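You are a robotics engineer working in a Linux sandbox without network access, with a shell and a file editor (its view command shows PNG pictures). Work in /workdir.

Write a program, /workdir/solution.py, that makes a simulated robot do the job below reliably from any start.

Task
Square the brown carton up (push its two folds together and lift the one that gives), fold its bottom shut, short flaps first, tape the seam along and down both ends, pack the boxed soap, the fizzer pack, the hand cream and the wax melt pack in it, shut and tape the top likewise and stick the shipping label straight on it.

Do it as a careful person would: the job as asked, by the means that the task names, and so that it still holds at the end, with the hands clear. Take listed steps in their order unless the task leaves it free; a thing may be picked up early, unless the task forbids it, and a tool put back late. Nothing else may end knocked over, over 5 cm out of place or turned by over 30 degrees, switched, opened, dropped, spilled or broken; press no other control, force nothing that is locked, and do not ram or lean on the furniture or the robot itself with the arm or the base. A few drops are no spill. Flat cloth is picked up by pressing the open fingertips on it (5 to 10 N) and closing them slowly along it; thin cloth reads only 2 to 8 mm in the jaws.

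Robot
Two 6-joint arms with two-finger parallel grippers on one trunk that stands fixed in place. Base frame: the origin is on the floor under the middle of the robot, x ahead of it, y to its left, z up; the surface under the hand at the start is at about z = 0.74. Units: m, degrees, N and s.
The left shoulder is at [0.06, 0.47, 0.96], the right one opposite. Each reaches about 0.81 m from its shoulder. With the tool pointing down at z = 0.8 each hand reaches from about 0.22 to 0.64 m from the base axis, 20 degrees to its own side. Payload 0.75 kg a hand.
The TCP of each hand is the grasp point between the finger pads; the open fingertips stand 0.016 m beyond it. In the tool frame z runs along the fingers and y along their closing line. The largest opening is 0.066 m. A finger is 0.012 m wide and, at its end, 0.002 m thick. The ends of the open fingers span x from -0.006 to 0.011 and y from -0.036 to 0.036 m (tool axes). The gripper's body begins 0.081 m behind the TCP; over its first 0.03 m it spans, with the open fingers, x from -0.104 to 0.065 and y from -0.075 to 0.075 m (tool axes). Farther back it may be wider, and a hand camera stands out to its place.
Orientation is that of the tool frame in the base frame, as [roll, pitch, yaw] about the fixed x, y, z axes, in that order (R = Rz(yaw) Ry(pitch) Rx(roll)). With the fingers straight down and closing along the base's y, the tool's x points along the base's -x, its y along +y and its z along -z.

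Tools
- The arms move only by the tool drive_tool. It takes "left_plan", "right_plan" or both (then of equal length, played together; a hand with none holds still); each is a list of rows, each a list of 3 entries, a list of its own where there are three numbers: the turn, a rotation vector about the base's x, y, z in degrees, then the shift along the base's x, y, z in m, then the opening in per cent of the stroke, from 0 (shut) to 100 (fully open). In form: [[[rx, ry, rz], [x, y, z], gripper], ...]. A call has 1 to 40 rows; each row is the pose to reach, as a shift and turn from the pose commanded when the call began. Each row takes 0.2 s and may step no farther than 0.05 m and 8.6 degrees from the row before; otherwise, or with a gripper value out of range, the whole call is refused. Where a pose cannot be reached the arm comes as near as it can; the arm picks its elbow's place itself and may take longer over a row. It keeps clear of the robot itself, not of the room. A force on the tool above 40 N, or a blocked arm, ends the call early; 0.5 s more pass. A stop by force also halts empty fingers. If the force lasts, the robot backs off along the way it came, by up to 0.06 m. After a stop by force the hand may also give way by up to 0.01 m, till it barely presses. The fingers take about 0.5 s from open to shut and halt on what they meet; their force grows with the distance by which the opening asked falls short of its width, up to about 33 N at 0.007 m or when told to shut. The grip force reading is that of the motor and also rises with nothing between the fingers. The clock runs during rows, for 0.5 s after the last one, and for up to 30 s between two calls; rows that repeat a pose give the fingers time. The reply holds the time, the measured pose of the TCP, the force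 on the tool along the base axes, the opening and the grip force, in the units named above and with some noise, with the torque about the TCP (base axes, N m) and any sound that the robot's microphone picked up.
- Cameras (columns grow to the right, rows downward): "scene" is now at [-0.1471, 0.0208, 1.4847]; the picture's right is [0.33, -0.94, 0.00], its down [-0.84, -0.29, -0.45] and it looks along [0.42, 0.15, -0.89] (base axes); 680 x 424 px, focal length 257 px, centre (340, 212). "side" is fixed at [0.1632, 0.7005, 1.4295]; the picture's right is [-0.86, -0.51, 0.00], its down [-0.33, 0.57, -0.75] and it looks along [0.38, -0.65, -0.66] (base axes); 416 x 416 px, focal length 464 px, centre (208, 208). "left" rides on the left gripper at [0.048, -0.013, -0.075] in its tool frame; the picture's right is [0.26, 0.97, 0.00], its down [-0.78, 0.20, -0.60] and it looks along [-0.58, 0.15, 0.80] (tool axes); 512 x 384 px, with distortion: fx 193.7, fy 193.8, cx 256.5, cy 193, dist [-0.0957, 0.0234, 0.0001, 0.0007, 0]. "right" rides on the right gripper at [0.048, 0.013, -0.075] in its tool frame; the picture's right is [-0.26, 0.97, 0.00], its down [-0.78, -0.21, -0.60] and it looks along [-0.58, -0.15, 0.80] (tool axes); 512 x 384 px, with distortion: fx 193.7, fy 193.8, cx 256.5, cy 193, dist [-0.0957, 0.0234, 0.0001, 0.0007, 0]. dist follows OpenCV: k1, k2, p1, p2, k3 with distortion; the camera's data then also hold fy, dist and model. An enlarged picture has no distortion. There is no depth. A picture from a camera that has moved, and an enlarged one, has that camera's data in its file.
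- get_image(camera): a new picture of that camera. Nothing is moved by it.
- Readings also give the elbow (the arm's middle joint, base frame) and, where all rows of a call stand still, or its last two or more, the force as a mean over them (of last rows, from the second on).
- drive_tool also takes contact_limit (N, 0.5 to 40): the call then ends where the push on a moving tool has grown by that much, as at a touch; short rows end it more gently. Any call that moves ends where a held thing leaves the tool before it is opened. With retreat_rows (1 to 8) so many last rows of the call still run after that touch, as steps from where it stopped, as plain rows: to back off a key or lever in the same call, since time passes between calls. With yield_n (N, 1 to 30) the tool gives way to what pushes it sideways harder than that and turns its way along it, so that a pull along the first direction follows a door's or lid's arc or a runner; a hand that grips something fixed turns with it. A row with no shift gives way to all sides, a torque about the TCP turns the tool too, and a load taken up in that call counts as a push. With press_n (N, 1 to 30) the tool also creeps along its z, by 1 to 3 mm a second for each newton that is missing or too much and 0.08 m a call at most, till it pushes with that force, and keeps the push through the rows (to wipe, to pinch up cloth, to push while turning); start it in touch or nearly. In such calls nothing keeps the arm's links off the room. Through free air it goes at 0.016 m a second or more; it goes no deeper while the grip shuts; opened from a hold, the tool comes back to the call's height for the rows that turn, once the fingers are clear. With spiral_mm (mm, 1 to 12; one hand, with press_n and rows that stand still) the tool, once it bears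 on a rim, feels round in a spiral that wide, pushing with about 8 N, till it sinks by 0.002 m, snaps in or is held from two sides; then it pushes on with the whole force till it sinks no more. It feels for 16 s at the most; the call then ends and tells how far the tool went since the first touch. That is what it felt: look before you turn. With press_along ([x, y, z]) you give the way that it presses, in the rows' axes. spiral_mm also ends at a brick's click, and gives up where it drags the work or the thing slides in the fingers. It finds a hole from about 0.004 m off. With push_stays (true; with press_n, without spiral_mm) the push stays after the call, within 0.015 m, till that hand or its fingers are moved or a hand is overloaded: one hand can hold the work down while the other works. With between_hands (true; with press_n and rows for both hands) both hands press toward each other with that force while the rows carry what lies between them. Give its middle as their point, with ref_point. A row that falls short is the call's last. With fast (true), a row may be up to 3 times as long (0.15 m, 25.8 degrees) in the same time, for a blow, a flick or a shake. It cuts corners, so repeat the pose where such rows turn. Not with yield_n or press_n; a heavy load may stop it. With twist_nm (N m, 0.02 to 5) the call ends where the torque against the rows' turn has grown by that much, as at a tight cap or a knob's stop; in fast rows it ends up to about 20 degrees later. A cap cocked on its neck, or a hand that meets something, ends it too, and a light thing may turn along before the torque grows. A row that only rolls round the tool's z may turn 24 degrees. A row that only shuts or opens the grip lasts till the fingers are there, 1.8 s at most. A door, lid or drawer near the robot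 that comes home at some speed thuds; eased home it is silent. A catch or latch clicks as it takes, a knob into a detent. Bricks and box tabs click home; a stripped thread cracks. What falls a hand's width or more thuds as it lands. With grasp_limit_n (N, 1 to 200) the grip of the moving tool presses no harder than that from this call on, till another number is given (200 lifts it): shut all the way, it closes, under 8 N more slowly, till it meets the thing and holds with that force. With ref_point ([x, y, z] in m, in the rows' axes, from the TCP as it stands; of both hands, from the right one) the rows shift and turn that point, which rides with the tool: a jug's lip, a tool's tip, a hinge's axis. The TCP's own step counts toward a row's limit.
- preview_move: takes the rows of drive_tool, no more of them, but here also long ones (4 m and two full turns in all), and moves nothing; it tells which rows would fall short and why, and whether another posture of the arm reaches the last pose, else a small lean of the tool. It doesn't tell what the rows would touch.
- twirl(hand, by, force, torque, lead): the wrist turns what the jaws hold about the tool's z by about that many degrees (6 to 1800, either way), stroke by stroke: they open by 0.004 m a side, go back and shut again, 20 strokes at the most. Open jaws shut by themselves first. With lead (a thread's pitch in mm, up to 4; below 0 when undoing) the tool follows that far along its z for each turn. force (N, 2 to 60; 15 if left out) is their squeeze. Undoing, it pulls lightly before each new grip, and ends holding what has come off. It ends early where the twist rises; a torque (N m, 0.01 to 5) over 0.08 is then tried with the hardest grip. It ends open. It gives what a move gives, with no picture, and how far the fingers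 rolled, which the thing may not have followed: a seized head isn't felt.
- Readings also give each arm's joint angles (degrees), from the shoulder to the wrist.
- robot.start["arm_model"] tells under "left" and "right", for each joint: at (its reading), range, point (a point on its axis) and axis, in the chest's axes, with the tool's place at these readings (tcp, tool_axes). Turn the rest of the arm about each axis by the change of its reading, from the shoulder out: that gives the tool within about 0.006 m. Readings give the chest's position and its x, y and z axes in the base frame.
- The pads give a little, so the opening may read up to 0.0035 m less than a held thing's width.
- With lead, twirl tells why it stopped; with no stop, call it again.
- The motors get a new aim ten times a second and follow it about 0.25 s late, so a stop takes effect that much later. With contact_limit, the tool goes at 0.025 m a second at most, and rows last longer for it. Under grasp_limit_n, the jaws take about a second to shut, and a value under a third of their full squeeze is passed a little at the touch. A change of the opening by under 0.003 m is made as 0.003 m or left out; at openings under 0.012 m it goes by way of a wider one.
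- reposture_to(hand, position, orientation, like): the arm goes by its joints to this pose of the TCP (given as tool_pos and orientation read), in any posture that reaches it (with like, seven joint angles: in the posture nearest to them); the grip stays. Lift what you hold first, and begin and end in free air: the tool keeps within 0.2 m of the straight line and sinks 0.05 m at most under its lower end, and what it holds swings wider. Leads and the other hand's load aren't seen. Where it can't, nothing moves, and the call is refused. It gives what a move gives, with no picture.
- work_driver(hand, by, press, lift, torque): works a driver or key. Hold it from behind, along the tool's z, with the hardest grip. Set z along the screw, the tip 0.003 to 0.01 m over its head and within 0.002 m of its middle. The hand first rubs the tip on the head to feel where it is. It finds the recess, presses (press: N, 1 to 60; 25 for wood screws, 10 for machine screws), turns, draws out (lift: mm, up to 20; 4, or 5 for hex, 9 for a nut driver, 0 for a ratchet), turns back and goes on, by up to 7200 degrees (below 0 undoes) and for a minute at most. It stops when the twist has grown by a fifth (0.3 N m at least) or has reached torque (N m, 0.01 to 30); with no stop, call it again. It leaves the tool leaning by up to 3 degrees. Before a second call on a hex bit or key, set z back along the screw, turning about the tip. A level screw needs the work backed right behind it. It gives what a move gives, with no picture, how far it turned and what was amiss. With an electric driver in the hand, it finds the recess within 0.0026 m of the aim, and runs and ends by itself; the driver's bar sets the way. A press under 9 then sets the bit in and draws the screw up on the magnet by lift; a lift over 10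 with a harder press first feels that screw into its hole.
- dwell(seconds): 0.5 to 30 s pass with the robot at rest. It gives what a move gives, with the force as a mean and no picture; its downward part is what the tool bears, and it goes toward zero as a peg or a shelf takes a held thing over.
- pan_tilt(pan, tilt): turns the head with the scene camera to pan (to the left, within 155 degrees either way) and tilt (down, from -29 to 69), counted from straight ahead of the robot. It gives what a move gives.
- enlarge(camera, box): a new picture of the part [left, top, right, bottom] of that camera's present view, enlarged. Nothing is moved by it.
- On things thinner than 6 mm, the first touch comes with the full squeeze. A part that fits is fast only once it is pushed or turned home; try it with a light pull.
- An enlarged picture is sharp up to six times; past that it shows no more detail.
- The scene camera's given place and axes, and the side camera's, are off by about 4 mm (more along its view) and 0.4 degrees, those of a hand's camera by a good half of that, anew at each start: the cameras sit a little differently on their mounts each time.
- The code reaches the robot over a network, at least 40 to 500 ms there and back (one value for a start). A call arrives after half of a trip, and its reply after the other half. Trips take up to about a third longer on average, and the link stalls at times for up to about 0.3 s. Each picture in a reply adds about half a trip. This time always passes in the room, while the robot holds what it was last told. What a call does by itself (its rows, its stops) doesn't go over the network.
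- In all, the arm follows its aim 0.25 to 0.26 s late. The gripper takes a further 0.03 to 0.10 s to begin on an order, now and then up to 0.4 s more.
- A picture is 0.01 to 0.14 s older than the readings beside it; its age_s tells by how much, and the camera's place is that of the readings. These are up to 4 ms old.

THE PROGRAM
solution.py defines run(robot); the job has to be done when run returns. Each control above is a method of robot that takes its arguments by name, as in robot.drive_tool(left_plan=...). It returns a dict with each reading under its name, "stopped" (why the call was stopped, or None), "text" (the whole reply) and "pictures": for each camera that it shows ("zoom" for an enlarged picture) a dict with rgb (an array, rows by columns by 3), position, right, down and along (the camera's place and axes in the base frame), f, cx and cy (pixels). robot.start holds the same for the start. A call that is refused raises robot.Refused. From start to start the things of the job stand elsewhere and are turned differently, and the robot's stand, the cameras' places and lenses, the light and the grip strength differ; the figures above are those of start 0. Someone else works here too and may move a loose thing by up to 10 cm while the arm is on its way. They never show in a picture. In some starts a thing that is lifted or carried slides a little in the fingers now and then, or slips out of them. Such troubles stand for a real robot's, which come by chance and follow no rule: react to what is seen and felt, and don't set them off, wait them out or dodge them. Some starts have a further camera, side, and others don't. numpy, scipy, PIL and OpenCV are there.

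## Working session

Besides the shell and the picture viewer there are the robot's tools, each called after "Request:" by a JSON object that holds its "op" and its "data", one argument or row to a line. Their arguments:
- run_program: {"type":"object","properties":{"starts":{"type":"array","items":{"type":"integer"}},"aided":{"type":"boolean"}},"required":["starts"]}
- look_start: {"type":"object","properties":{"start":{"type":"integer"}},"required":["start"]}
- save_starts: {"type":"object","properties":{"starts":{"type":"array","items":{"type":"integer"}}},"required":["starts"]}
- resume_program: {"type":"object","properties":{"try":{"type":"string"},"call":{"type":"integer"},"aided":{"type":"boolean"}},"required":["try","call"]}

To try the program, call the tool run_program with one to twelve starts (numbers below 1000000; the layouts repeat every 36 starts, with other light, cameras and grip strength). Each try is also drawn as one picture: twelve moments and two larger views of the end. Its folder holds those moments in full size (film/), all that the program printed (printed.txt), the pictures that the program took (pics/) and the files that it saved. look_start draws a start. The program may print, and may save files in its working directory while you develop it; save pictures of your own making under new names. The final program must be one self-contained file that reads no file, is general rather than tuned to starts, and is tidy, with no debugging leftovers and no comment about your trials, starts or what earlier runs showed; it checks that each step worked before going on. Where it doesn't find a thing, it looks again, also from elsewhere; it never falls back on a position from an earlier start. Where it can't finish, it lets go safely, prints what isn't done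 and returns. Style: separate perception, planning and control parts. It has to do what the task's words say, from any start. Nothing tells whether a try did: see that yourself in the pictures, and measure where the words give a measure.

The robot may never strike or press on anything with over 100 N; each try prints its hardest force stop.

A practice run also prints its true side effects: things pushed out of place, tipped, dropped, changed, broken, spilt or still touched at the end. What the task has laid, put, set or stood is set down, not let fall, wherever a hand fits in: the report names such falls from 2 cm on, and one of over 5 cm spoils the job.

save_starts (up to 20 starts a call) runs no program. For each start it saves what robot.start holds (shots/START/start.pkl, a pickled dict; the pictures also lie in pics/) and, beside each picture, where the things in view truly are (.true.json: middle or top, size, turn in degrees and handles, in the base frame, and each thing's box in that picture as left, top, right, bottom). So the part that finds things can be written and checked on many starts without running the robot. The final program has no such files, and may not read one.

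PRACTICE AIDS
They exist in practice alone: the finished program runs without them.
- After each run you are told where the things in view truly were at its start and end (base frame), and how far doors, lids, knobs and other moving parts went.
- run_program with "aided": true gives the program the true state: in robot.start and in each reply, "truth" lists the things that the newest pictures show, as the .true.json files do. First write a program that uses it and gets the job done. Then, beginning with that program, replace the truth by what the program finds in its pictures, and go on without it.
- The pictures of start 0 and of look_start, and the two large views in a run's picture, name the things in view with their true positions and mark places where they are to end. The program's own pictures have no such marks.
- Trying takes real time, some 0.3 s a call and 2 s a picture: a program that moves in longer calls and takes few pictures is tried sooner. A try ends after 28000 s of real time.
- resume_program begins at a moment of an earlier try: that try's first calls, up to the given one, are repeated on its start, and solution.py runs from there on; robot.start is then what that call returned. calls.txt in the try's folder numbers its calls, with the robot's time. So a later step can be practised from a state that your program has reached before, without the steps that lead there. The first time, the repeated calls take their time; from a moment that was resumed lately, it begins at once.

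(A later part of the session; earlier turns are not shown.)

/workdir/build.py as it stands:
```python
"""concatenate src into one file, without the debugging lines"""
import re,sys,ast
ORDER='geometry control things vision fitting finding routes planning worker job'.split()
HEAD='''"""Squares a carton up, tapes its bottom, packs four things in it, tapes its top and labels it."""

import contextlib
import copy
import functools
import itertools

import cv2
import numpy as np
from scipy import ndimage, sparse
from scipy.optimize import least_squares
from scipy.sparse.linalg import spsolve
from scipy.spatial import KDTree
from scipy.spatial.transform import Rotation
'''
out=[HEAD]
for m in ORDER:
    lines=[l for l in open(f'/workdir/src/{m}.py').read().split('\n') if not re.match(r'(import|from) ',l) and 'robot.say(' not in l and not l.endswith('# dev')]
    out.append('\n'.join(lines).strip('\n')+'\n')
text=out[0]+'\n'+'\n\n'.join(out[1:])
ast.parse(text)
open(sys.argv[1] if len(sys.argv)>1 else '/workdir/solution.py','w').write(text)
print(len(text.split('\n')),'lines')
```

```bash
cd /workdir && ls && cat dev/smoke.py && python build.py && python dev/names.py | tail -5 && wc -l solution.py
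```

```text
build.py
dev
dry.py
m.py
pics
runs
shots
solution.py
src
start0
"""look_round of the BUILT file on the saved pictures of a run; saves the bench. args: run folders"""
import sys,os,json,pickle,glob,time; sys.path.insert(0,'/workdir')
import numpy as np, cv2
import solution as S
from solution import *
def pic(f):
    d=json.load(open(f[:-4]+'.json')); d['rgb']=cv2.imread(f)[...,::-1].copy(); return d
class Fake:
    class Refused(Exception): pass
    def __init__(s,run):
        s.files=[f for f in sorted(glob.glob(f'/workdir/runs/{run}/pics/*.png')) if '/000_' not in f]; s.i=0
        s.start=pickle.load(open(f'/workdir/shots/{run.split("start")[1]}/start.pkl','rb'))
    def dwell(s,**k):
        r=dict(stopped=None,text='clock',clock=0)
        for h in HANDS:
            q=s.arms.aim[h]-s.arms.zero[h]; p,R=forward(h,q)
            r.update({h+'_tool_pos':p,h+'_orientation':Rotation.from_matrix(R).as_euler('xyz',degrees=True),h+'_joint angles':np.insert(q,2,0),h+'_force':np.zeros(3),h+'_grip_width':.066})
        return r
    drive_tool=reposture_to=pan_tilt=dwell
    def next(s,camera,**k):
        d=pic(s.files[s.i]); s.i+=1; return dict(pictures={camera:d,'zoom':d})
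    get_image=next
    def enlarge(s,camera,box):
        if s.i<s.stop: return s.next(camera)
        w=pic(s.files[0]); mid=np.array([box[0]+box[2],box[1]+box[3]])/2; best=None
        for f in s.files[1:7]+s.files[23:25]:
            d=pic(f); k=d['f']/w['f']; m=np.array([w['cx'],w['cy']])+(np.array(d['rgb'].shape[1::-1])/2-[d['cx'],d['cy']])/k
            if best is None or norm(m-mid)<best[0]: best=norm(m-mid),d
        return dict(pictures={'zoom':best[1]})
for run in sys.argv[1:]:
    r=Fake(run); r.stop=25 if run[:3]=='104' else 999; job=Job(r); r.arms=job.arms
    take=job.cameras.take
    def t(camera,box=None):
        if camera in HANDS: job.arms.reply=r.dwell()
        return take(camera,box)
    job.cameras.take=t
    try: job.look_round()
    except Exception as e: print(run,'FAIL',repr(e),list(job.things)); continue
    pickle.dump(job.bench,open(f'/tmp/bench{run.split("start")[1]}.pkl','wb')) if 0 else None
    pickle.dump(({n:(t.place,t.axes) for n,t in job.things.items()},job.bench.edge,job.things['unknown'].parts[0].centre),open(f'/tmp/b{run.split("start")[1]}.pkl','wb'))
    print(run,*[f'{n[:4]} {t.place[0]:.3f},{t.place[1]:.3f},{t.yaw:.0f}' for n,t in job.things.items() if n not in('board','feeder','unknown')],f'edge {job.bench.edge:.3f}',flush=True)
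2830 lines
unused local margins peel
undefined []
unused ['run']
twice set()
long lines 4
2829 solution.py
```

```bash
cd /workdir && nproc && (for s in 23 26 28 31; do timeout 300 python dev/smoke.py 104_start$s > /tmp/sm$s.txt 2>&1 & done; wait); cat /tmp/sm23.txt /tmp/sm26.txt /tmp/sm28.txt /tmp/sm31.txt | tail -20
```

```text
2
104_start23 cart 0.433,0.107,124 gun 0.652,-0.085,-94 labe 0.466,-0.185,-1 boxe 0.718,0.224,-80 fizz 0.700,0.326,-80 hand 0.636,0.212,-80 wax  0.621,0.317,-80 edge 0.240
104_start26 cart 0.428,0.079,111 gun 0.649,-0.172,-108 labe 0.344,-0.262,-9 boxe 0.708,0.293,-14 fizz 0.608,0.319,-14 hand 0.686,0.214,-14 wax  0.585,0.242,-15 edge 0.238
104_start28 cart 0.257,-0.042,92 gun 0.580,-0.247,-76 labe 0.353,-0.312,8 boxe 0.578,0.217,11 fizz 0.476,0.198,11 hand 0.591,0.137,11 wax  0.488,0.119,11 edge 0.218
104_start31 cart 0.383,0.046,82 gun 0.627,-0.123,-94 labe 0.359,-0.285,7 boxe 0.712,0.186,-76 fizz 0.687,0.288,-76 hand 0.631,0.168,-76 wax  0.608,0.271,-76 edge 0.240
```

Request:
{"op": "run_program", "data": {
  "starts": [33,34,35,59,60,61,62,63,64,65,66,67]
}}

```text
start 33: the program ran to its end; ended at 919 s after 342 calls; force stops 0; side effects: order cream is still touched; picture: runs/106_start33/film.png
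truly, at the start (base frame, m): brown carton middle [0.345, 0.172, 0.742], turned -82.0 degrees; boxed soap middle [0.413, 0.35, 0.763], turned 11.0 degrees; brown carton inside top [0.3, 0.166, 0.818], turned -82.0 degrees; fizzer pack middle [0.516, 0.369, 0.767], turned 11.0 degrees; hand cream middle [0.4, 0.431, 0.764], turned 11.0 degrees; wax melt pack middle [0.504, 0.449, 0.761], turned 11.0 degrees; shipping label middle [0.358, -0.175, 0.815], turned -90.0 degrees; brown carton back bottom flap middle [0.278, 0.011, 0.751], turned to 0.0 degrees (shut 90.0, open 0.0); brown carton back wall middle [0.366, 0.024, 0.751], turned to 178.0 degrees (shut 90.0, open 0.0); brown carton front bottom flap middle [0.257, 0.16, 0.742], turned to 0.0 degrees (shut 90.0, open 0.0); brown carton left bottom flap middle [0.255, 0.195, 0.748], turned to 0.0 degrees (shut 90.0, open 0.0); brown carton left wall middle [0.34, 0.207, 0.748], turned to 2.0 degrees (shut 90.0, open 0.0); brown carton back top flap middle [0.454, 0.036, 0.751], turned to 0.0 degrees (shut 90.0, open 0.0); order board middle [0.457, 0.399, 0.744], turned 11.0 degrees; brown carton front top flap middle [0.432, 0.185, 0.742], turned to 0.0 degrees (shut 90.0, open 0.0); brown carton left top flap middle [0.424, 0.219, 0.748], turned to 0.0 degrees (shut 90.0, open 0.0)
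truly, at the end (base frame, m): brown carton middle [0.385, 0.017, 0.792], turned -131.0 degrees; boxed soap middle [0.413, 0.352, 0.763], turned 10.0 degrees; brown carton inside top [0.326, 0.067, 0.748], turned -131.0 degrees; fizzer pack middle [0.516, 0.371, 0.767], turned 10.0 degrees; hand cream middle [0.449, 0.426, 1.027], turned 13.0 degrees; wax melt pack middle [0.505, 0.45, 0.761], turned 10.0 degrees; shipping label middle [0.358, -0.175, 0.815], turned -90.0 degrees; pink rosette middle [0.488, 0.574, 0.786], turned -90.0 degrees; order board middle [0.457, 0.401, 0.744], turned 10.0 degrees; brown carton left top flap middle [0.401, 0.154, 0.877], turned to 0.0 degrees (shut 90.0, open 0.0); hat box price card middle [0.562, 0.57, 0.783], turned -90.0 degrees; greeting card pick middle [0.628, 0.572, 0.805], turned -90.0 degrees; brown carton left wall middle [0.401, 0.154, 0.792], turned to 92.4 degrees (shut 90.0, open 0.0); red soap rose middle [0.699, 0.567, 0.789], turned -90.0 degrees; brown carton back top flap middle [0.248, 0.142, 0.864], turned to -56.0 degrees (shut 90.0, open 0.0); green foam riser middle [0.568, 0.677, 0.777], turned -90.0 degrees
truly, parts that move: brown carton back bottom flap turns from 90 (shut) to 0 (open) degrees: 0 at the start, -4.8 to 90.3 on the way, 90.2 at the end; brown carton back wall turns from 90 (shut) to 0 (open) degrees: 178 at the start, 45 to 178 on the way, 87.6 at the end; brown carton front bottom flap turns from 90 (shut) to 0 (open) degrees: 0 at the start, 0 to 90.3 on the way, 90.2 at the end; brown carton left bottom flap turns from 90 (shut) to 0 (open) degrees: 0 at the start, 0 to 142.4 on the way, 89.9 at the end; brown carton left wall turns from 90 (shut) to 0 (open) degrees: 2 at the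 start, 2 to 135 on the way, 92.4 at the end; brown carton back top flap turns from 90 (shut) to 0 (open) degrees: 0 at the start, -97.4 to 2.4 on the way, -56 at the end; brown carton front top flap turns from 90 (shut) to 0 (open) degrees: 0 at the start, -106.4 to 5.6 on the way, -60.9 at the end; brown carton left top flap turns from 90 (shut) to 0 (open) degrees: 0 at the start, 0 to 0 on the way, 0 at the end
Trying to pack the four things: it found no way there; nothing moved.
Trying to pack the four things: 'hand cream'.
Trying to pack the four things: 'hand cream'.
Trying to pack the four things: 'hand cream'.
Not done: pack the four things; fold the top shut; tape the top; put the tape gun back; stick the label on.

start 34: the program ran to its end; ended at 1469 s after 517 calls; force stops 0; side effects: none; picture: runs/106_start34/film.png
truly, at the start (base frame, m): brown carton middle [0.353, 0.015, 0.742], turned -90.0 degrees; boxed soap middle [0.655, 0.252, 0.763], turned -179.0 degrees; brown carton inside top [0.308, 0.015, 0.818], turned -90.0 degrees; fizzer pack middle [0.551, 0.25, 0.767], turned -179.0 degrees; hand cream middle [0.655, 0.17, 0.764], turned -179.0 degrees; wax melt pack middle [0.55, 0.17, 0.761], turned -179.0 degrees; shipping label middle [0.333, -0.325, 0.815], turned -90.0 degrees; brown carton back wall middle [0.353, -0.135, 0.751], turned to 178.0 degrees (shut 90.0, open 0.0); brown carton back bottom flap middle [0.264, -0.135, 0.751], turned to 0.0 degrees (shut 90.0, open 0.0); brown carton back top flap middle [0.442, -0.135, 0.751], turned to 0.0 degrees (shut 90.0, open 0.0); brown carton left top flap middle [0.438, 0.05, 0.748], turned to 0.0 degrees (shut 90.0, open 0.0); brown carton left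 wall middle [0.353, 0.05, 0.748], turned to 2.0 degrees (shut 90.0, open 0.0); brown carton front bottom flap middle [0.264, 0.015, 0.742], turned to 0.0 degrees (shut 90.0, open 0.0); pink rosette middle [0.487, 0.424, 0.786], turned -90.0 degrees; brown carton front top flap middle [0.442, 0.015, 0.742], turned to 0.0 degrees (shut 90.0, open 0.0); brown carton left bottom flap middle [0.268, 0.05, 0.748], turned to 0.0 degrees (shut 90.0, open 0.0)
truly, at the end (base frame, m): brown carton middle [0.39, 0.002, 0.792], turned -133.0 degrees; boxed soap middle [0.329, -0.002, 0.762], turned 48.0 degrees; brown carton inside top [0.334, 0.055, 0.748], turned -133.0 degrees; fizzer pack middle [0.302, 0.077, 0.765], turned 47.0 degrees; hand cream middle [0.397, 0.062, 0.763], turned -133.0 degrees; wax melt pack middle [0.362, 0.124, 0.76], turned -131.0 degrees; shipping label middle [0.358, 0.026, 0.845], turned -44.0 degrees; pink rosette middle [0.487, 0.424, 0.786], turned -90.0 degrees; green foam riser middle [0.568, 0.527, 0.777], turned -90.0 degrees; hat box price card middle [0.562, 0.42, 0.783], turned -90.0 degrees; label feeder middle [0.359, -0.325, 0.777], turned -90.0 degrees; greeting card pick middle [0.628, 0.422, 0.805], turned -90.0 degrees; pink hat box middle [0.586, 0.73, 0.781], turned -90.0 degrees; pink soap rose middle [0.499, 0.908, 0.789], turned -90.0 degrees
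truly, parts that move: brown carton back wall turns from 90 (shut) to 0 (open) degrees: 178 at the start, 45 to 178 on the way, 88.5 at the end; brown carton back bottom flap turns from 90 (shut) to 0 (open) degrees: 0 at the start, -8.1 to 90.4 on the way, 90 at the end; brown carton back top flap turns from 90 (shut) to 0 (open) degrees: 0 at the start, -97.4 to 90.3 on the way, 90.2 at the end; brown carton left top flap turns from 90 (shut) to 0 (open) degrees: 0 at the start, -1.1 to 141.3 on the way, 90 at the end; brown carton left wall turns from 90 (shut) to 0 (open) degrees: 2 at the start, 2 to 135 on the way, 91.5 at the end; brown carton front bottom flap turns from 90 (shut) to 0 (open) degrees: 0 at the start, 0 to 90.4 on the way, 90 at the end; brown carton front top flap turns from 90 (shut) to 0 (open) degrees: 0 at the start, -112.6 to 90.3 on the way, 90.3 at the end; brown carton left bottom flap turns from 90 (shut) to 0 (open) degrees: 0 at the start, 0 to 150.1 on the way, 89.7 at the end
The carton is packed, taped and labelled.

start 35: the program ran to its end; ended at 1629 s after 519 calls; force stops 0; side effects: none; picture: runs/106_start35/film.png
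truly, at the start (base frame, m): brown carton middle [0.353, 0.115, 0.742], turned -90.0 degrees; boxed soap middle [0.533, 0.258, 0.763], turned -73.0 degrees; brown carton inside top [0.308, 0.115, 0.818], turned -90.0 degrees; fizzer pack middle [0.564, 0.159, 0.767], turned -73.0 degrees; hand cream middle [0.612, 0.28, 0.764], turned -73.0 degrees; wax melt pack middle [0.641, 0.179, 0.761], turned -73.0 degrees; shipping label middle [0.333, -0.225, 0.815], turned -90.0 degrees; brown carton back bottom flap middle [0.264, -0.035, 0.751], turned to 0.0 degrees (shut 90.0, open 0.0); brown carton back wall middle [0.353, -0.035, 0.751], turned to 178.0 degrees (shut 90.0, open 0.0); brown carton left top flap middle [0.438, 0.15, 0.748], turned to 0.0 degrees (shut 90.0, open 0.0); brown carton left wall middle [0.353, 0.15, 0.748], turned to 2.0 degrees (shut 90.0, open 0.0); brown carton front top flap middle [0.442, 0.115, 0.742], turned to 0.0 degrees (shut 90.0, open 0.0); brown carton back top flap middle [0.442, -0.035, 0.751], turned to 0.0 degrees (shut 90.0, open 0.0); brown carton front bottom flap middle [0.264, 0.115, 0.742], turned to 0.0 degrees (shut 90.0, open 0.0); order board middle [0.587, 0.22, 0.744], turned -73.0 degrees; brown carton left bottom flap middle [0.268, 0.15, 0.748], turned to 0.0 degrees (shut 90.0, open 0.0)
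truly, at the end (base frame, m): brown carton middle [0.386, 0.016, 0.792], turned -130.0 degrees; boxed soap middle [0.317, 0.016, 0.762], turned -130.0 degrees; brown carton inside top [0.328, 0.066, 0.748], turned -130.0 degrees; fizzer pack middle [0.291, 0.087, 0.765], turned -132.0 degrees; hand cream middle [0.396, 0.076, 0.763], turned 59.0 degrees; wax melt pack middle [0.347, 0.138, 0.76], turned 50.0 degrees; shipping label middle [0.353, 0.043, 0.845], turned -40.0 degrees; pink rosette middle [0.487, 0.524, 0.786], turned -90.0 degrees; hat box price card middle [0.561, 0.52, 0.783], turned -90.0 degrees; greeting card pick middle [0.628, 0.522, 0.805], turned -90.0 degrees; green foam riser middle [0.568, 0.627, 0.777], turned -90.0 degrees
truly, parts that move: brown carton back bottom flap turns from 90 (shut) to 0 (open) degrees: 0 at the start, -7 to 90.3 on the way, 90 at the end; brown carton back wall turns from 90 (shut) to 0 (open) degrees: 178 at the start, 45 to 178 on the way, 88.4 at the end; brown carton left top flap turns from 90 (shut) to 0 (open) degrees: 0 at the start, -0.9 to 141.2 on the way, 90 at the end; brown carton left wall turns from 90 (shut) to 0 (open) degrees: 2 at the start, 2 to 135 on the way, 91.6 at the end; brown carton front top flap turns from 90 (shut) to 0 (open) degrees: 0 at the start, -103.6 to 90.3 on the way, 90.3 at the end; brown carton back top flap turns from 90 (shut) to 0 (open) degrees: 0 at the start, -97.4 to 90.3 on the way, 90.3 at the end; brown carton front bottom flap turns from 90 (shut) to 0 (open) degrees: 0 at the start, 0 to 90.3 on the way, 90 at the end; brown carton left bottom flap turns from 90 (shut) to 0 (open) degrees: 0 at the start, 0 to 150 on the way, 89.7 at the end
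The carton is packed, taped and labelled.

start 59: the program ran to its end; ended at 213 s after 85 calls; force stops 0; side effects: none; picture: runs/106_start59/film.png
truly, at the start (base frame, m): brown carton middle [0.388, 0.166, 0.742], turned -56.0 degrees; boxed soap middle [0.716, 0.219, 0.763], turned 99.0 degrees; brown carton inside top [0.351, 0.141, 0.819], turned -56.0 degrees; fizzer pack middle [0.699, 0.322, 0.767], turned 99.0 degrees; hand cream middle [0.634, 0.208, 0.764], turned 99.0 degrees; wax melt pack middle [0.62, 0.312, 0.761], turned 99.0 degrees; shipping label middle [0.463, -0.188, 0.815], turned -92.0 degrees; brown carton back bottom flap middle [0.399, -0.008, 0.751], turned to 0.0 degrees (shut 90.0, open 0.0); brown carton front bottom flap middle [0.314, 0.116, 0.742], turned to 0.0 degrees (shut 90.0, open 0.0); brown carton left bottom flap middle [0.298, 0.147, 0.749], turned to 0.0 degrees (shut 90.0, open 0.0); brown carton left wall middle [0.368, 0.195, 0.749], turned to 2.0 degrees (shut 90.0, open 0.0); brown carton back wall middle [0.472, 0.042, 0.751], turned to 178.0 degrees (shut 90.0, open 0.0); brown carton left top flap middle [0.438, 0.243, 0.749], turned to 0.0 degrees (shut 90.0, open 0.0); brown carton front top flap middle [0.461, 0.216, 0.742], turned to 0.0 degrees (shut 90.0, open 0.0); label feeder middle [0.489, -0.189, 0.777], turned -92.0 degrees; brown carton back top flap middle [0.545, 0.092, 0.751], turned to 0.1 degrees (shut 90.0, open 0.0)
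truly, at the end (base frame, m): brown carton middle [0.388, 0.166, 0.742], turned -56.0 degrees; boxed soap middle [0.716, 0.219, 0.763], turned 99.0 degrees; brown carton inside top [0.351, 0.141, 0.819], turned -56.0 degrees; fizzer pack middle [0.699, 0.322, 0.767], turned 99.0 degrees; hand cream middle [0.634, 0.208, 0.764], turned 99.0 degrees; wax melt pack middle [0.62, 0.312, 0.761], turned 99.0 degrees; shipping label middle [0.463, -0.188, 0.815], turned -92.0 degrees; pink rosette middle [0.538, 0.574, 0.786], turned -90.0 degrees; hat box price card middle [0.612, 0.57, 0.783], turned -90.0 degrees; greeting card pick middle [0.678, 0.572, 0.805], turned -90.0 degrees; green foam riser middle [0.618, 0.677, 0.777], turned -90.0 degrees
truly, parts that move: brown carton back bottom flap turns from 90 (shut) to 0 (open) degrees: 0 at the start, 0 to 0 on the way, 0 at the end; brown carton front bottom flap turns from 90 (shut) to 0 (open) degrees: 0 at the start, 0 to 0 on the way, 0 at the end; brown carton left bottom flap turns from 90 (shut) to 0 (open) degrees: 0 at the start, 0 to 0 on the way, 0 at the end; brown carton left wall turns from 90 (shut) to 0 (open) degrees: 2 at the start, 2 to 2 on the way, 2 at the end; brown carton back wall turns from 90 (shut) to 0 (open) degrees: 178 at the start, 178 to 178 on the way, 178 at the end; brown carton left top flap turns from 90 (shut) to 0 (open) degrees: 0 at the start, 0 to 0 on the way, 0 at the end; brown carton front top flap turns from 90 (shut) to 0 (open) degrees: 0 at the start, 0 to 0 on the way, 0 at the end; brown carton back top flap turns from 90 (shut) to 0 (open) degrees: 0.1 at the start, 0.1 to 0.1 on the way, 0.1 at the end
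Trying to square the carton up: the right hand cannot reach [ 0.492 -0.028  0.804].
Trying to square the carton up: the right hand cannot reach [ 0.49  -0.029  0.807].
Trying to square the carton up: the right hand cannot reach [ 0.49  -0.029  0.807].
Trying to square the carton up: the right hand cannot reach [ 0.49  -0.029  0.807].
Not done: square the carton up; stand it bottom up; fold the bottom shut; tape the bottom; lay the carton down; stand it upright; spread the top flaps; pack the four things; fold the top shut; tape the top; put the tape gun back; stick the label on.

start 60: the program ran to its end; ended at 429 s after 183 calls; force stops 0; side effects: none; picture: runs/106_start60/film.png
truly, at the start (base frame, m): brown carton middle [0.411, 0.024, 0.742], turned -88.0 degrees; boxed soap middle [0.581, 0.192, 0.763], turned 31.0 degrees; brown carton inside top [0.366, 0.023, 0.818], turned -88.0 degrees; fizzer pack middle [0.67, 0.245, 0.767], turned 31.0 degrees; hand cream middle [0.541, 0.264, 0.764], turned 31.0 degrees; wax melt pack middle [0.632, 0.316, 0.761], turned 31.0 degrees; shipping label middle [0.374, -0.327, 0.815], turned -97.0 degrees; pink rosette middle [0.588, 0.424, 0.786], turned -90.0 degrees; brown carton back bottom flap middle [0.326, -0.128, 0.751], turned to 0.0 degrees (shut 90.0, open 0.0); hat box price card middle [0.662, 0.42, 0.783], turned -90.0 degrees; order board middle [0.605, 0.253, 0.744], turned 31.0 degrees; brown carton front bottom flap middle [0.322, 0.022, 0.742], turned to 0.0 degrees (shut 90.0, open 0.0); brown carton back wall middle [0.415, -0.126, 0.751], turned to 178.0 degrees (shut 90.0, open 0.0); brown carton left bottom flap middle [0.325, 0.057, 0.748], turned to 0.0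 degrees (shut 90.0, open 0.0); greeting card pick middle [0.728, 0.422, 0.805], turned -90.0 degrees; brown carton left wall middle [0.41, 0.059, 0.748], turned to 2.0 degrees (shut 90.0, open 0.0)
truly, at the end (base frame, m): brown carton middle [0.326, 0.088, 0.866], turned -136.0 degrees; boxed soap middle [0.581, 0.192, 0.763], turned 31.0 degrees; brown carton inside top [0.379, 0.032, 0.911], turned -136.0 degrees; fizzer pack middle [0.67, 0.245, 0.767], turned 31.0 degrees; hand cream middle [0.541, 0.264, 0.764], turned 31.0 degrees; wax melt pack middle [0.632, 0.316, 0.761], turned 31.0 degrees; shipping label middle [0.374, -0.327, 0.815], turned -97.0 degrees; label feeder middle [0.4, -0.33, 0.777], turned -97.0 degrees; pink rosette middle [0.588, 0.424, 0.786], turned -90.0 degrees
truly, parts that move: brown carton back bottom flap turns from 90 (shut) to 0 (open) degrees: 0 at the start, -6.7 to 90.3 on the way, 53.1 at the end; brown carton front bottom flap turns from 90 (shut) to 0 (open) degrees: 0 at the start, 0 to 90.4 on the way, 53.1 at the end; brown carton back wall turns from 90 (shut) to 0 (open) degrees: 178 at the start, 45 to 178 on the way, 92.4 at the end; brown carton left bottom flap turns from 90 (shut) to 0 (open) degrees: 0 at the start, 0 to 150 on the way, 91.2 at the end; brown carton left wall turns from 90 (shut) to 0 (open) degrees: 2 at the start, 2 to 135 on the way, 87.6 at the end; brown carton left top flap turns from 90 (shut) to 0 (open) degrees: 0 at the start, 0 to 0 on the way, 0 at the end; brown carton front top flap turns from 90 (shut) to 0 (open) degrees: 0 at the start, -2.1 to 0.9 on the way, 0.6 at the end; brown carton back top flap turns from 90 (shut) to 0 (open) degrees: 0 at the start, 0 to 3.7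 on the way, 1.2 at the end
Trying to tape the bottom: there is no room to push the tape gun.
Trying to tape the bottom: there is no room to push the tape gun.
Trying to tape the bottom: there is no room to push the tape gun.
Trying to tape the bottom: there is no room to push the tape gun.
Not done: tape the bottom; lay the carton down; stand it upright; spread the top flaps; pack the four things; fold the top shut; tape the top; put the tape gun back; stick the label on.

start 61: the program ran to its end; ended at 1584 s after 516 calls; force stops 0; side effects: none; picture: runs/106_start61/film.png
truly, at the start (base frame, m): brown carton middle [0.353, 0.087, 0.742], turned -79.0 degrees; boxed soap middle [0.521, 0.343, 0.763], turned -88.0 degrees; brown carton inside top [0.309, 0.079, 0.818], turned -79.0 degrees; fizzer pack middle [0.524, 0.239, 0.767], turned -88.0 degrees; hand cream middle [0.603, 0.343, 0.764], turned -88.0 degrees; wax melt pack middle [0.604, 0.238, 0.761], turned -88.0 degrees; shipping label middle [0.341, -0.29, 0.815], turned -88.0 degrees; pink rosette middle [0.538, 0.474, 0.786], turned -90.0 degrees; hat box price card middle [0.612, 0.47, 0.783], turned -90.0 degrees; order board middle [0.562, 0.292, 0.744], turned -88.0 degrees; greeting card pick middle [0.678, 0.472, 0.805], turned -90.0 degrees; brown carton back bottom flap middle [0.295, -0.077, 0.751], turned to 0.0 degrees (shut 90.0, open 0.0); brown carton back wall middle [0.382, -0.06, 0.751], turned to 178.0 degrees (shut 90.0, open 0.0); brown carton front bottom flap middle [0.266, 0.07, 0.742], turned to 0.0 degrees (shut 90.0, open 0.0); green foam riser middle [0.618, 0.577, 0.777], turned -90.0 degrees; brown carton left bottom flap middle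 [0.263, 0.105, 0.748], turned to 0.0 degrees (shut 90.0, open 0.0)
truly, at the end (base frame, m): brown carton middle [0.379, 0.01, 0.792], turned -131.0 degrees; boxed soap middle [0.312, 0.011, 0.762], turned 50.0 degrees; brown carton inside top [0.322, 0.061, 0.748], turned -131.0 degrees; fizzer pack middle [0.284, 0.085, 0.765], turned 48.0 degrees; hand cream middle [0.392, 0.069, 0.763], turned -127.0 degrees; wax melt pack middle [0.343, 0.133, 0.76], turned 49.0 degrees; shipping label middle [0.353, 0.039, 0.845], turned -41.0 degrees; pink rosette middle [0.538, 0.474, 0.786], turned -90.0 degrees; hat box price card middle [0.612, 0.47, 0.783], turned -90.0 degrees; green foam riser middle [0.618, 0.577, 0.777], turned -90.0 degrees; greeting card pick middle [0.678, 0.472, 0.805], turned -90.0 degrees; label feeder middle [0.367, -0.29, 0.777], turned -88.0 degrees
truly, parts that move: brown carton back bottom flap turns from 90 (shut) to 0 (open) degrees: 0 at the start, -5.9 to 90.4 on the way, 90 at the end; brown carton back wall turns from 90 (shut) to 0 (open) degrees: 178 at the start, 45 to 178 on the way, 88.4 at the end; brown carton front bottom flap turns from 90 (shut) to 0 (open) degrees: 0 at the start, 0 to 90.4 on the way, 90 at the end; brown carton left bottom flap turns from 90 (shut) to 0 (open) degrees: 0 at the start, 0 to 149.4 on the way, 89.7 at the end; brown carton left top flap turns from 90 (shut) to 0 (open) degrees: 0 at the start, 0 to 141.7 on the way, 90 at the end; brown carton front top flap turns from 90 (shut) to 0 (open) degrees: 0 at the start, -114.3 to 90.4 on the way, 90.3 at the end; brown carton left wall turns from 90 (shut) to 0 (open) degrees: 2 at the start, 2 to 135 on the way, 91.6 at the end; brown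 carton back top flap turns from 90 (shut) to 0 (open) degrees: 0 at the start, -97.6 to 90.3 on the way, 90.3 at the end
The carton is packed, taped and labelled.

start 62: the program ran to its end; ended at 1547 s after 516 calls; force stops 0; side effects: none; picture: runs/106_start62/film.png
truly, at the start (base frame, m): brown carton middle [0.401, 0.153, 0.742], turned -69.0 degrees; boxed soap middle [0.705, 0.298, 0.763], turned 166.0 degrees; brown carton inside top [0.359, 0.136, 0.818], turned -69.0 degrees; fizzer pack middle [0.604, 0.323, 0.767], turned 166.0 degrees; hand cream middle [0.683, 0.219, 0.764], turned 166.0 degrees; wax melt pack middle [0.582, 0.246, 0.761], turned 166.0 degrees; shipping label middle [0.347, -0.258, 0.815], turned -98.0 degrees; brown carton back bottom flap middle [0.373, -0.019, 0.751], turned to 0.0 degrees (shut 90.0, open 0.0); brown carton front bottom flap middle [0.318, 0.12, 0.742], turned to 0.0 degrees (shut 90.0, open 0.0); brown carton back wall middle [0.456, 0.013, 0.751], turned to 178.0 degrees (shut 90.0, open 0.0); brown carton left bottom flap middle [0.309, 0.155, 0.748], turned to 0.0 degrees (shut 90.0, open 0.0); pink rosette middle [0.538, 0.474, 0.786], turned -90.0 degrees; brown carton left wall middle [0.388, 0.185, 0.748], turned to 2.0 degrees (shut 90.0, open 0.0); brown carton left top flap middle [0.467, 0.216, 0.748], turned to 0.0 degrees (shut 90.0, open 0.0); label feeder middle [0.373, -0.262, 0.777], turned -98.0 degrees; brown carton back top flap middle [0.538, 0.045, 0.751], turned to 0.0 degrees (shut 90.0, open 0.0)
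truly, at the end (base frame, m): brown carton middle [0.401, -0.009, 0.792], turned -131.0 degrees; boxed soap middle [0.339, -0.014, 0.762], turned 48.0 degrees; brown carton inside top [0.342, 0.041, 0.748], turned -131.0 degrees; fizzer pack middle [0.31, 0.065, 0.764], turned 49.0 degrees; hand cream middle [0.407, 0.05, 0.763], turned -129.0 degrees; wax melt pack middle [0.372, 0.112, 0.76], turned -129.0 degrees; shipping label middle [0.373, 0.019, 0.845], turned -41.0 degrees; pink rosette middle [0.538, 0.474, 0.786], turned -90.0 degrees; hat box price card middle [0.612, 0.47, 0.783], turned -90.0 degrees; green foam riser middle [0.618, 0.577, 0.777], turned -90.0 degrees
truly, parts that move: brown carton back bottom flap turns from 90 (shut) to 0 (open) degrees: 0 at the start, -7 to 90.4 on the way, 90 at the end; brown carton front bottom flap turns from 90 (shut) to 0 (open) degrees: 0 at the start, 0 to 90.3 on the way, 90 at the end; brown carton back wall turns from 90 (shut) to 0 (open) degrees: 178 at the start, 45 to 178 on the way, 88.5 at the end; brown carton left bottom flap turns from 90 (shut) to 0 (open) degrees: 0 at the start, 0 to 149.8 on the way, 89.7 at the end; brown carton left wall turns from 90 (shut) to 0 (open) degrees: 2 at the start, 2 to 135 on the way, 91.5 at the end; brown carton left top flap turns from 90 (shut) to 0 (open) degrees: 0 at the start, 0 to 141.3 on the way, 90 at the end; brown carton back top flap turns from 90 (shut) to 0 (open) degrees: 0 at the start, -97.2 to 90.3 on the way, 90.2 at the end; brown carton front top flap turns from 90 (shut) to 0 (open) degrees: 0 at the start, -109.8 to 90.3 on the way, 90.3 at the end
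The carton is packed, taped and labelled.

start 63: the program ran to its end; ended at 1581 s after 527 calls; force stops 0; side effects: none; picture: runs/106_start63/film.png
truly, at the start (base frame, m): brown carton middle [0.353, 0.115, 0.742], turned -90.0 degrees; boxed soap middle [0.548, 0.322, 0.763], turned -90.0 degrees; brown carton inside top [0.308, 0.115, 0.818], turned -90.0 degrees; fizzer pack middle [0.548, 0.218, 0.767], turned -90.0 degrees; hand cream middle [0.63, 0.32, 0.764], turned -90.0 degrees; wax melt pack middle [0.628, 0.215, 0.761], turned -90.0 degrees; shipping label middle [0.333, -0.225, 0.815], turned -90.0 degrees; brown carton back bottom flap middle [0.264, -0.035, 0.751], turned to 0.0 degrees (shut 90.0, open 0.0); brown carton back wall middle [0.353, -0.035, 0.751], turned to 178.0 degrees (shut 90.0, open 0.0); label feeder middle [0.359, -0.225, 0.777], turned -90.0 degrees; brown carton back top flap middle [0.442, -0.035, 0.751], turned to 0.0 degrees (shut 90.0, open 0.0); brown carton front bottom flap middle [0.264, 0.115, 0.742], turned to 0.0 degrees (shut 90.0, open 0.0); brown carton left bottom flap middle [0.268, 0.15, 0.748], turned to 0.0 degrees (shut 90.0, open 0.0); brown carton left wall middle [0.353, 0.15, 0.748], turned to 2.0 degrees (shut 90.0, open 0.0); brown carton front top flap middle [0.442, 0.115, 0.742], turned to 0.0 degrees (shut 90.0, open 0.0); brown carton left top flap middle [0.438, 0.15, 0.748], turned to 0.0 degrees (shut 90.0, open 0.0)
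truly, at the end (base frame, m): brown carton middle [0.393, -0.019, 0.792], turned -131.0 degrees; boxed soap middle [0.328, -0.021, 0.762], turned 45.0 degrees; brown carton inside top [0.335, 0.032, 0.748], turned -131.0 degrees; fizzer pack middle [0.305, 0.052, 0.765], turned -129.0 degrees; hand cream middle [0.4, 0.045, 0.763], turned -129.0 degrees; wax melt pack middle [0.365, 0.102, 0.76], turned 50.0 degrees; shipping label middle [0.375, 0.022, 0.845], turned -41.0 degrees; pink rosette middle [0.488, 0.524, 0.786], turned -90.0 degrees; hat box price card middle [0.562, 0.52, 0.783], turned -90.0 degrees; greeting card pick middle [0.628, 0.522, 0.805], turned -90.0 degrees; green foam riser middle [0.568, 0.627, 0.777], turned -90.0 degrees; trimmings board middle [0.598, 0.585, 0.759], turned -90.0 degrees
truly, parts that move: brown carton back bottom flap turns from 90 (shut) to 0 (open) degrees: 0 at the start, -6.9 to 90.4 on the way, 90 at the end; brown carton back wall turns from 90 (shut) to 0 (open) degrees: 178 at the start, 45 to 178 on the way, 88.5 at the end; brown carton back top flap turns from 90 (shut) to 0 (open) degrees: 0 at the start, -97.7 to 90.3 on the way, 90.2 at the end; brown carton front bottom flap turns from 90 (shut) to 0 (open) degrees: 0 at the start, 0 to 90.4 on the way, 90 at the end; brown carton left bottom flap turns from 90 (shut) to 0 (open) degrees: 0 at the start, 0 to 149.2 on the way, 89.7 at the end; brown carton left wall turns from 90 (shut) to 0 (open) degrees: 2 at the start, 2 to 135 on the way, 91.5 at the end; brown carton front top flap turns from 90 (shut) to 0 (open) degrees: 0 at the start, -115.3 to 90.4 on the way, 90.3 at the end; brown carton left top flap turns from 90 (shut) to 0 (open) degrees: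 0 at the start, -0.3 to 141.4 on the way, 90 at the end
The carton is packed, taped and labelled.

start 64: the program ran to its end; ended at 776 s after 305 calls; force stops 0; side effects: none; picture: runs/106_start64/film.png
truly, at the start (base frame, m): brown carton middle [0.254, 0.03, 0.742], turned -88.0 degrees; boxed soap middle [0.58, 0.215, 0.763], turned -169.0 degrees; brown carton inside top [0.209, 0.029, 0.818], turned -88.0 degrees; fizzer pack middle [0.478, 0.195, 0.767], turned -169.0 degrees; hand cream middle [0.594, 0.134, 0.764], turned -169.0 degrees; wax melt pack middle [0.49, 0.116, 0.761], turned -169.0 degrees; shipping label middle [0.353, -0.314, 0.815], turned -82.0 degrees; greeting card pick middle [0.578, 0.422, 0.805], turned -90.0 degrees; pink rosette middle [0.438, 0.424, 0.786], turned -90.0 degrees; hat box price card middle [0.512, 0.42, 0.783], turned -90.0 degrees; red soap rose middle [0.649, 0.417, 0.789], turned -90.0 degrees; pink soap rose middle [0.651, 0.485, 0.789], turned -90.0 degrees; green foam riser middle [0.518, 0.527, 0.777], turned -90.0 degrees; trimmings board middle [0.548, 0.485, 0.759], turned -90.0 degrees; brown carton back wall middle [0.259, -0.12, 0.751], turned to 178.0 degrees (shut 90.0, open 0.0); brown carton back top flap middle [0.348, -0.117, 0.751], turned to 0.0 degrees (shut 90.0, open 0.0)
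truly, at the end (base frame, m): brown carton middle [0.292, 0.066, 0.866], turned -138.0 degrees; boxed soap middle [0.583, 0.215, 0.763], turned -170.0 degrees; brown carton inside top [0.344, 0.01, 0.911], turned -138.0 degrees; fizzer pack middle [0.48, 0.213, 0.767], turned -150.0 degrees; hand cream middle [0.61, 0.141, 0.764], turned -171.0 degrees; wax melt pack middle [0.489, 0.126, 0.761], turned -158.0 degrees; shipping label middle [0.353, -0.314, 0.815], turned -82.0 degrees; pink rosette middle [0.438, 0.424, 0.786], turned -90.0 degrees; green foam riser middle [0.518, 0.527, 0.777], turned -90.0 degrees; greeting card pick middle [0.578, 0.422, 0.805], turned -90.0 degrees; hat box price card middle [0.512, 0.42, 0.783], turned -90.0 degrees; pink hat box middle [0.536, 0.73, 0.781], turned -90.0 degrees; pink soap rose middle [0.651, 0.552, 0.789], turned -90.0 degrees; trimmings board middle [0.548, 0.485, 0.759], turned -90.0 degrees; pink soap rose middle [0.651, 0.485, 0.789], turned -90.0 degrees; pink soap rose middle [0.45, 0.908, 0.789], turned -90.0 degrees
truly, parts that move: brown carton back wall turns from 90 (shut) to 0 (open) degrees: 178 at the start, 45 to 178 on the way, 91.1 at the end; brown carton back top flap turns from 90 (shut) to 0 (open) degrees: 0 at the start, 0 to 1.2 on the way, 0.7 at the end; brown carton left top flap turns from 90 (shut) to 0 (open) degrees: 0 at the start, 0 to 0 on the way, 0 at the end; brown carton front top flap turns from 90 (shut) to 0 (open) degrees: 0 at the start, -0.5 to 0.9 on the way, 0.1 at the end; brown carton left wall turns from 90 (shut) to 0 (open) degrees: 2 at the start, 2 to 135 on the way, 88.9 at the end; brown carton back bottom flap turns from 90 (shut) to 0 (open) degrees: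 0 at the start, -6.4 to 90.3 on the way, 53.1 at the end; brown carton left bottom flap turns from 90 (shut) to 0 (open) degrees: 0 at the start, 0 to 143.9 on the way, 87.9 at the end; brown carton right wall turns from 90 (shut) to 0 (open) degrees: 2 at the start, 2 to 135 on the way, 88.9 at the end
Trying to tape the bottom: a move ended early: stopped in row 8 (left hand): the held thing left the tool; the commanded pose is now the measured one.
Trying to tape the bottom: the gun is not to be seen.
Trying to tape the bottom: the gun is not to be seen.
Trying to tape the bottom: the gun is not to be seen.
Trying to tape the bottom: the gun is not to be seen.
Not done: tape the bottom; lay the carton down; stand it upright; spread the top flaps; pack the four things; fold the top shut; tape the top; put the tape gun back; stick the label on.

start 65: the program ran to its end; ended at 395 s after 157 calls; force stops 0; side effects: none; picture: runs/106_start65/film.png
truly, at the start (base frame, m): brown carton middle [0.403, 0.11, 0.742], turned -88.0 degrees; boxed soap middle [0.619, 0.183, 0.763], turned 35.0 degrees; brown carton inside top [0.359, 0.109, 0.818], turned -88.0 degrees; fizzer pack middle [0.705, 0.242, 0.767], turned 35.0 degrees; hand cream middle [0.574, 0.251, 0.764], turned 35.0 degrees; wax melt pack middle [0.662, 0.309, 0.761], turned 35.0 degrees; shipping label middle [0.352, -0.271, 0.815], turned -80.0 degrees; brown carton back bottom flap middle [0.319, -0.042, 0.751], turned to 0.0 degrees (shut 90.0, open 0.0); brown carton back wall middle [0.408, -0.039, 0.751], turned to 178.0 degrees (shut 90.0, open 0.0); brown carton back top flap middle [0.497, -0.037, 0.751], turned to 0.0 degrees (shut 90.0, open 0.0); brown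 carton front bottom flap middle [0.315, 0.108, 0.742], turned to 0.0 degrees (shut 90.0, open 0.0); label feeder middle [0.377, -0.267, 0.777], turned -80.0 degrees; brown carton left bottom flap middle [0.317, 0.143, 0.748], turned to 0.0 degrees (shut 90.0, open 0.0); brown carton left wall middle [0.402, 0.145, 0.748], turned to 2.0 degrees (shut 90.0, open 0.0); pink rosette middle [0.538, 0.474, 0.786], turned -90.0 degrees; brown carton front top flap middle [0.492, 0.113, 0.742], turned to 0.0 degrees (shut 90.0, open 0.0)
truly, at the end (base frame, m): brown carton middle [0.33, 0.048, 0.866], turned -138.0 degrees; boxed soap middle [0.619, 0.183, 0.763], turned 35.0 degrees; brown carton inside top [0.381, -0.009, 0.911], turned -138.0 degrees; fizzer pack middle [0.705, 0.242, 0.767], turned 35.0 degrees; hand cream middle [0.574, 0.251, 0.764], turned 35.0 degrees; wax melt pack middle [0.662, 0.309, 0.761], turned 35.0 degrees; shipping label middle [0.352, -0.271, 0.815], turned -80.0 degrees; pink rosette middle [0.538, 0.474, 0.786], turned -90.0 degrees; hat box price card middle [0.612, 0.47, 0.783], turned -90.0 degrees; green foam riser middle [0.618, 0.577, 0.777], turned -90.0 degrees; greeting card pick middle [0.678, 0.472, 0.805], turned -90.0 degrees
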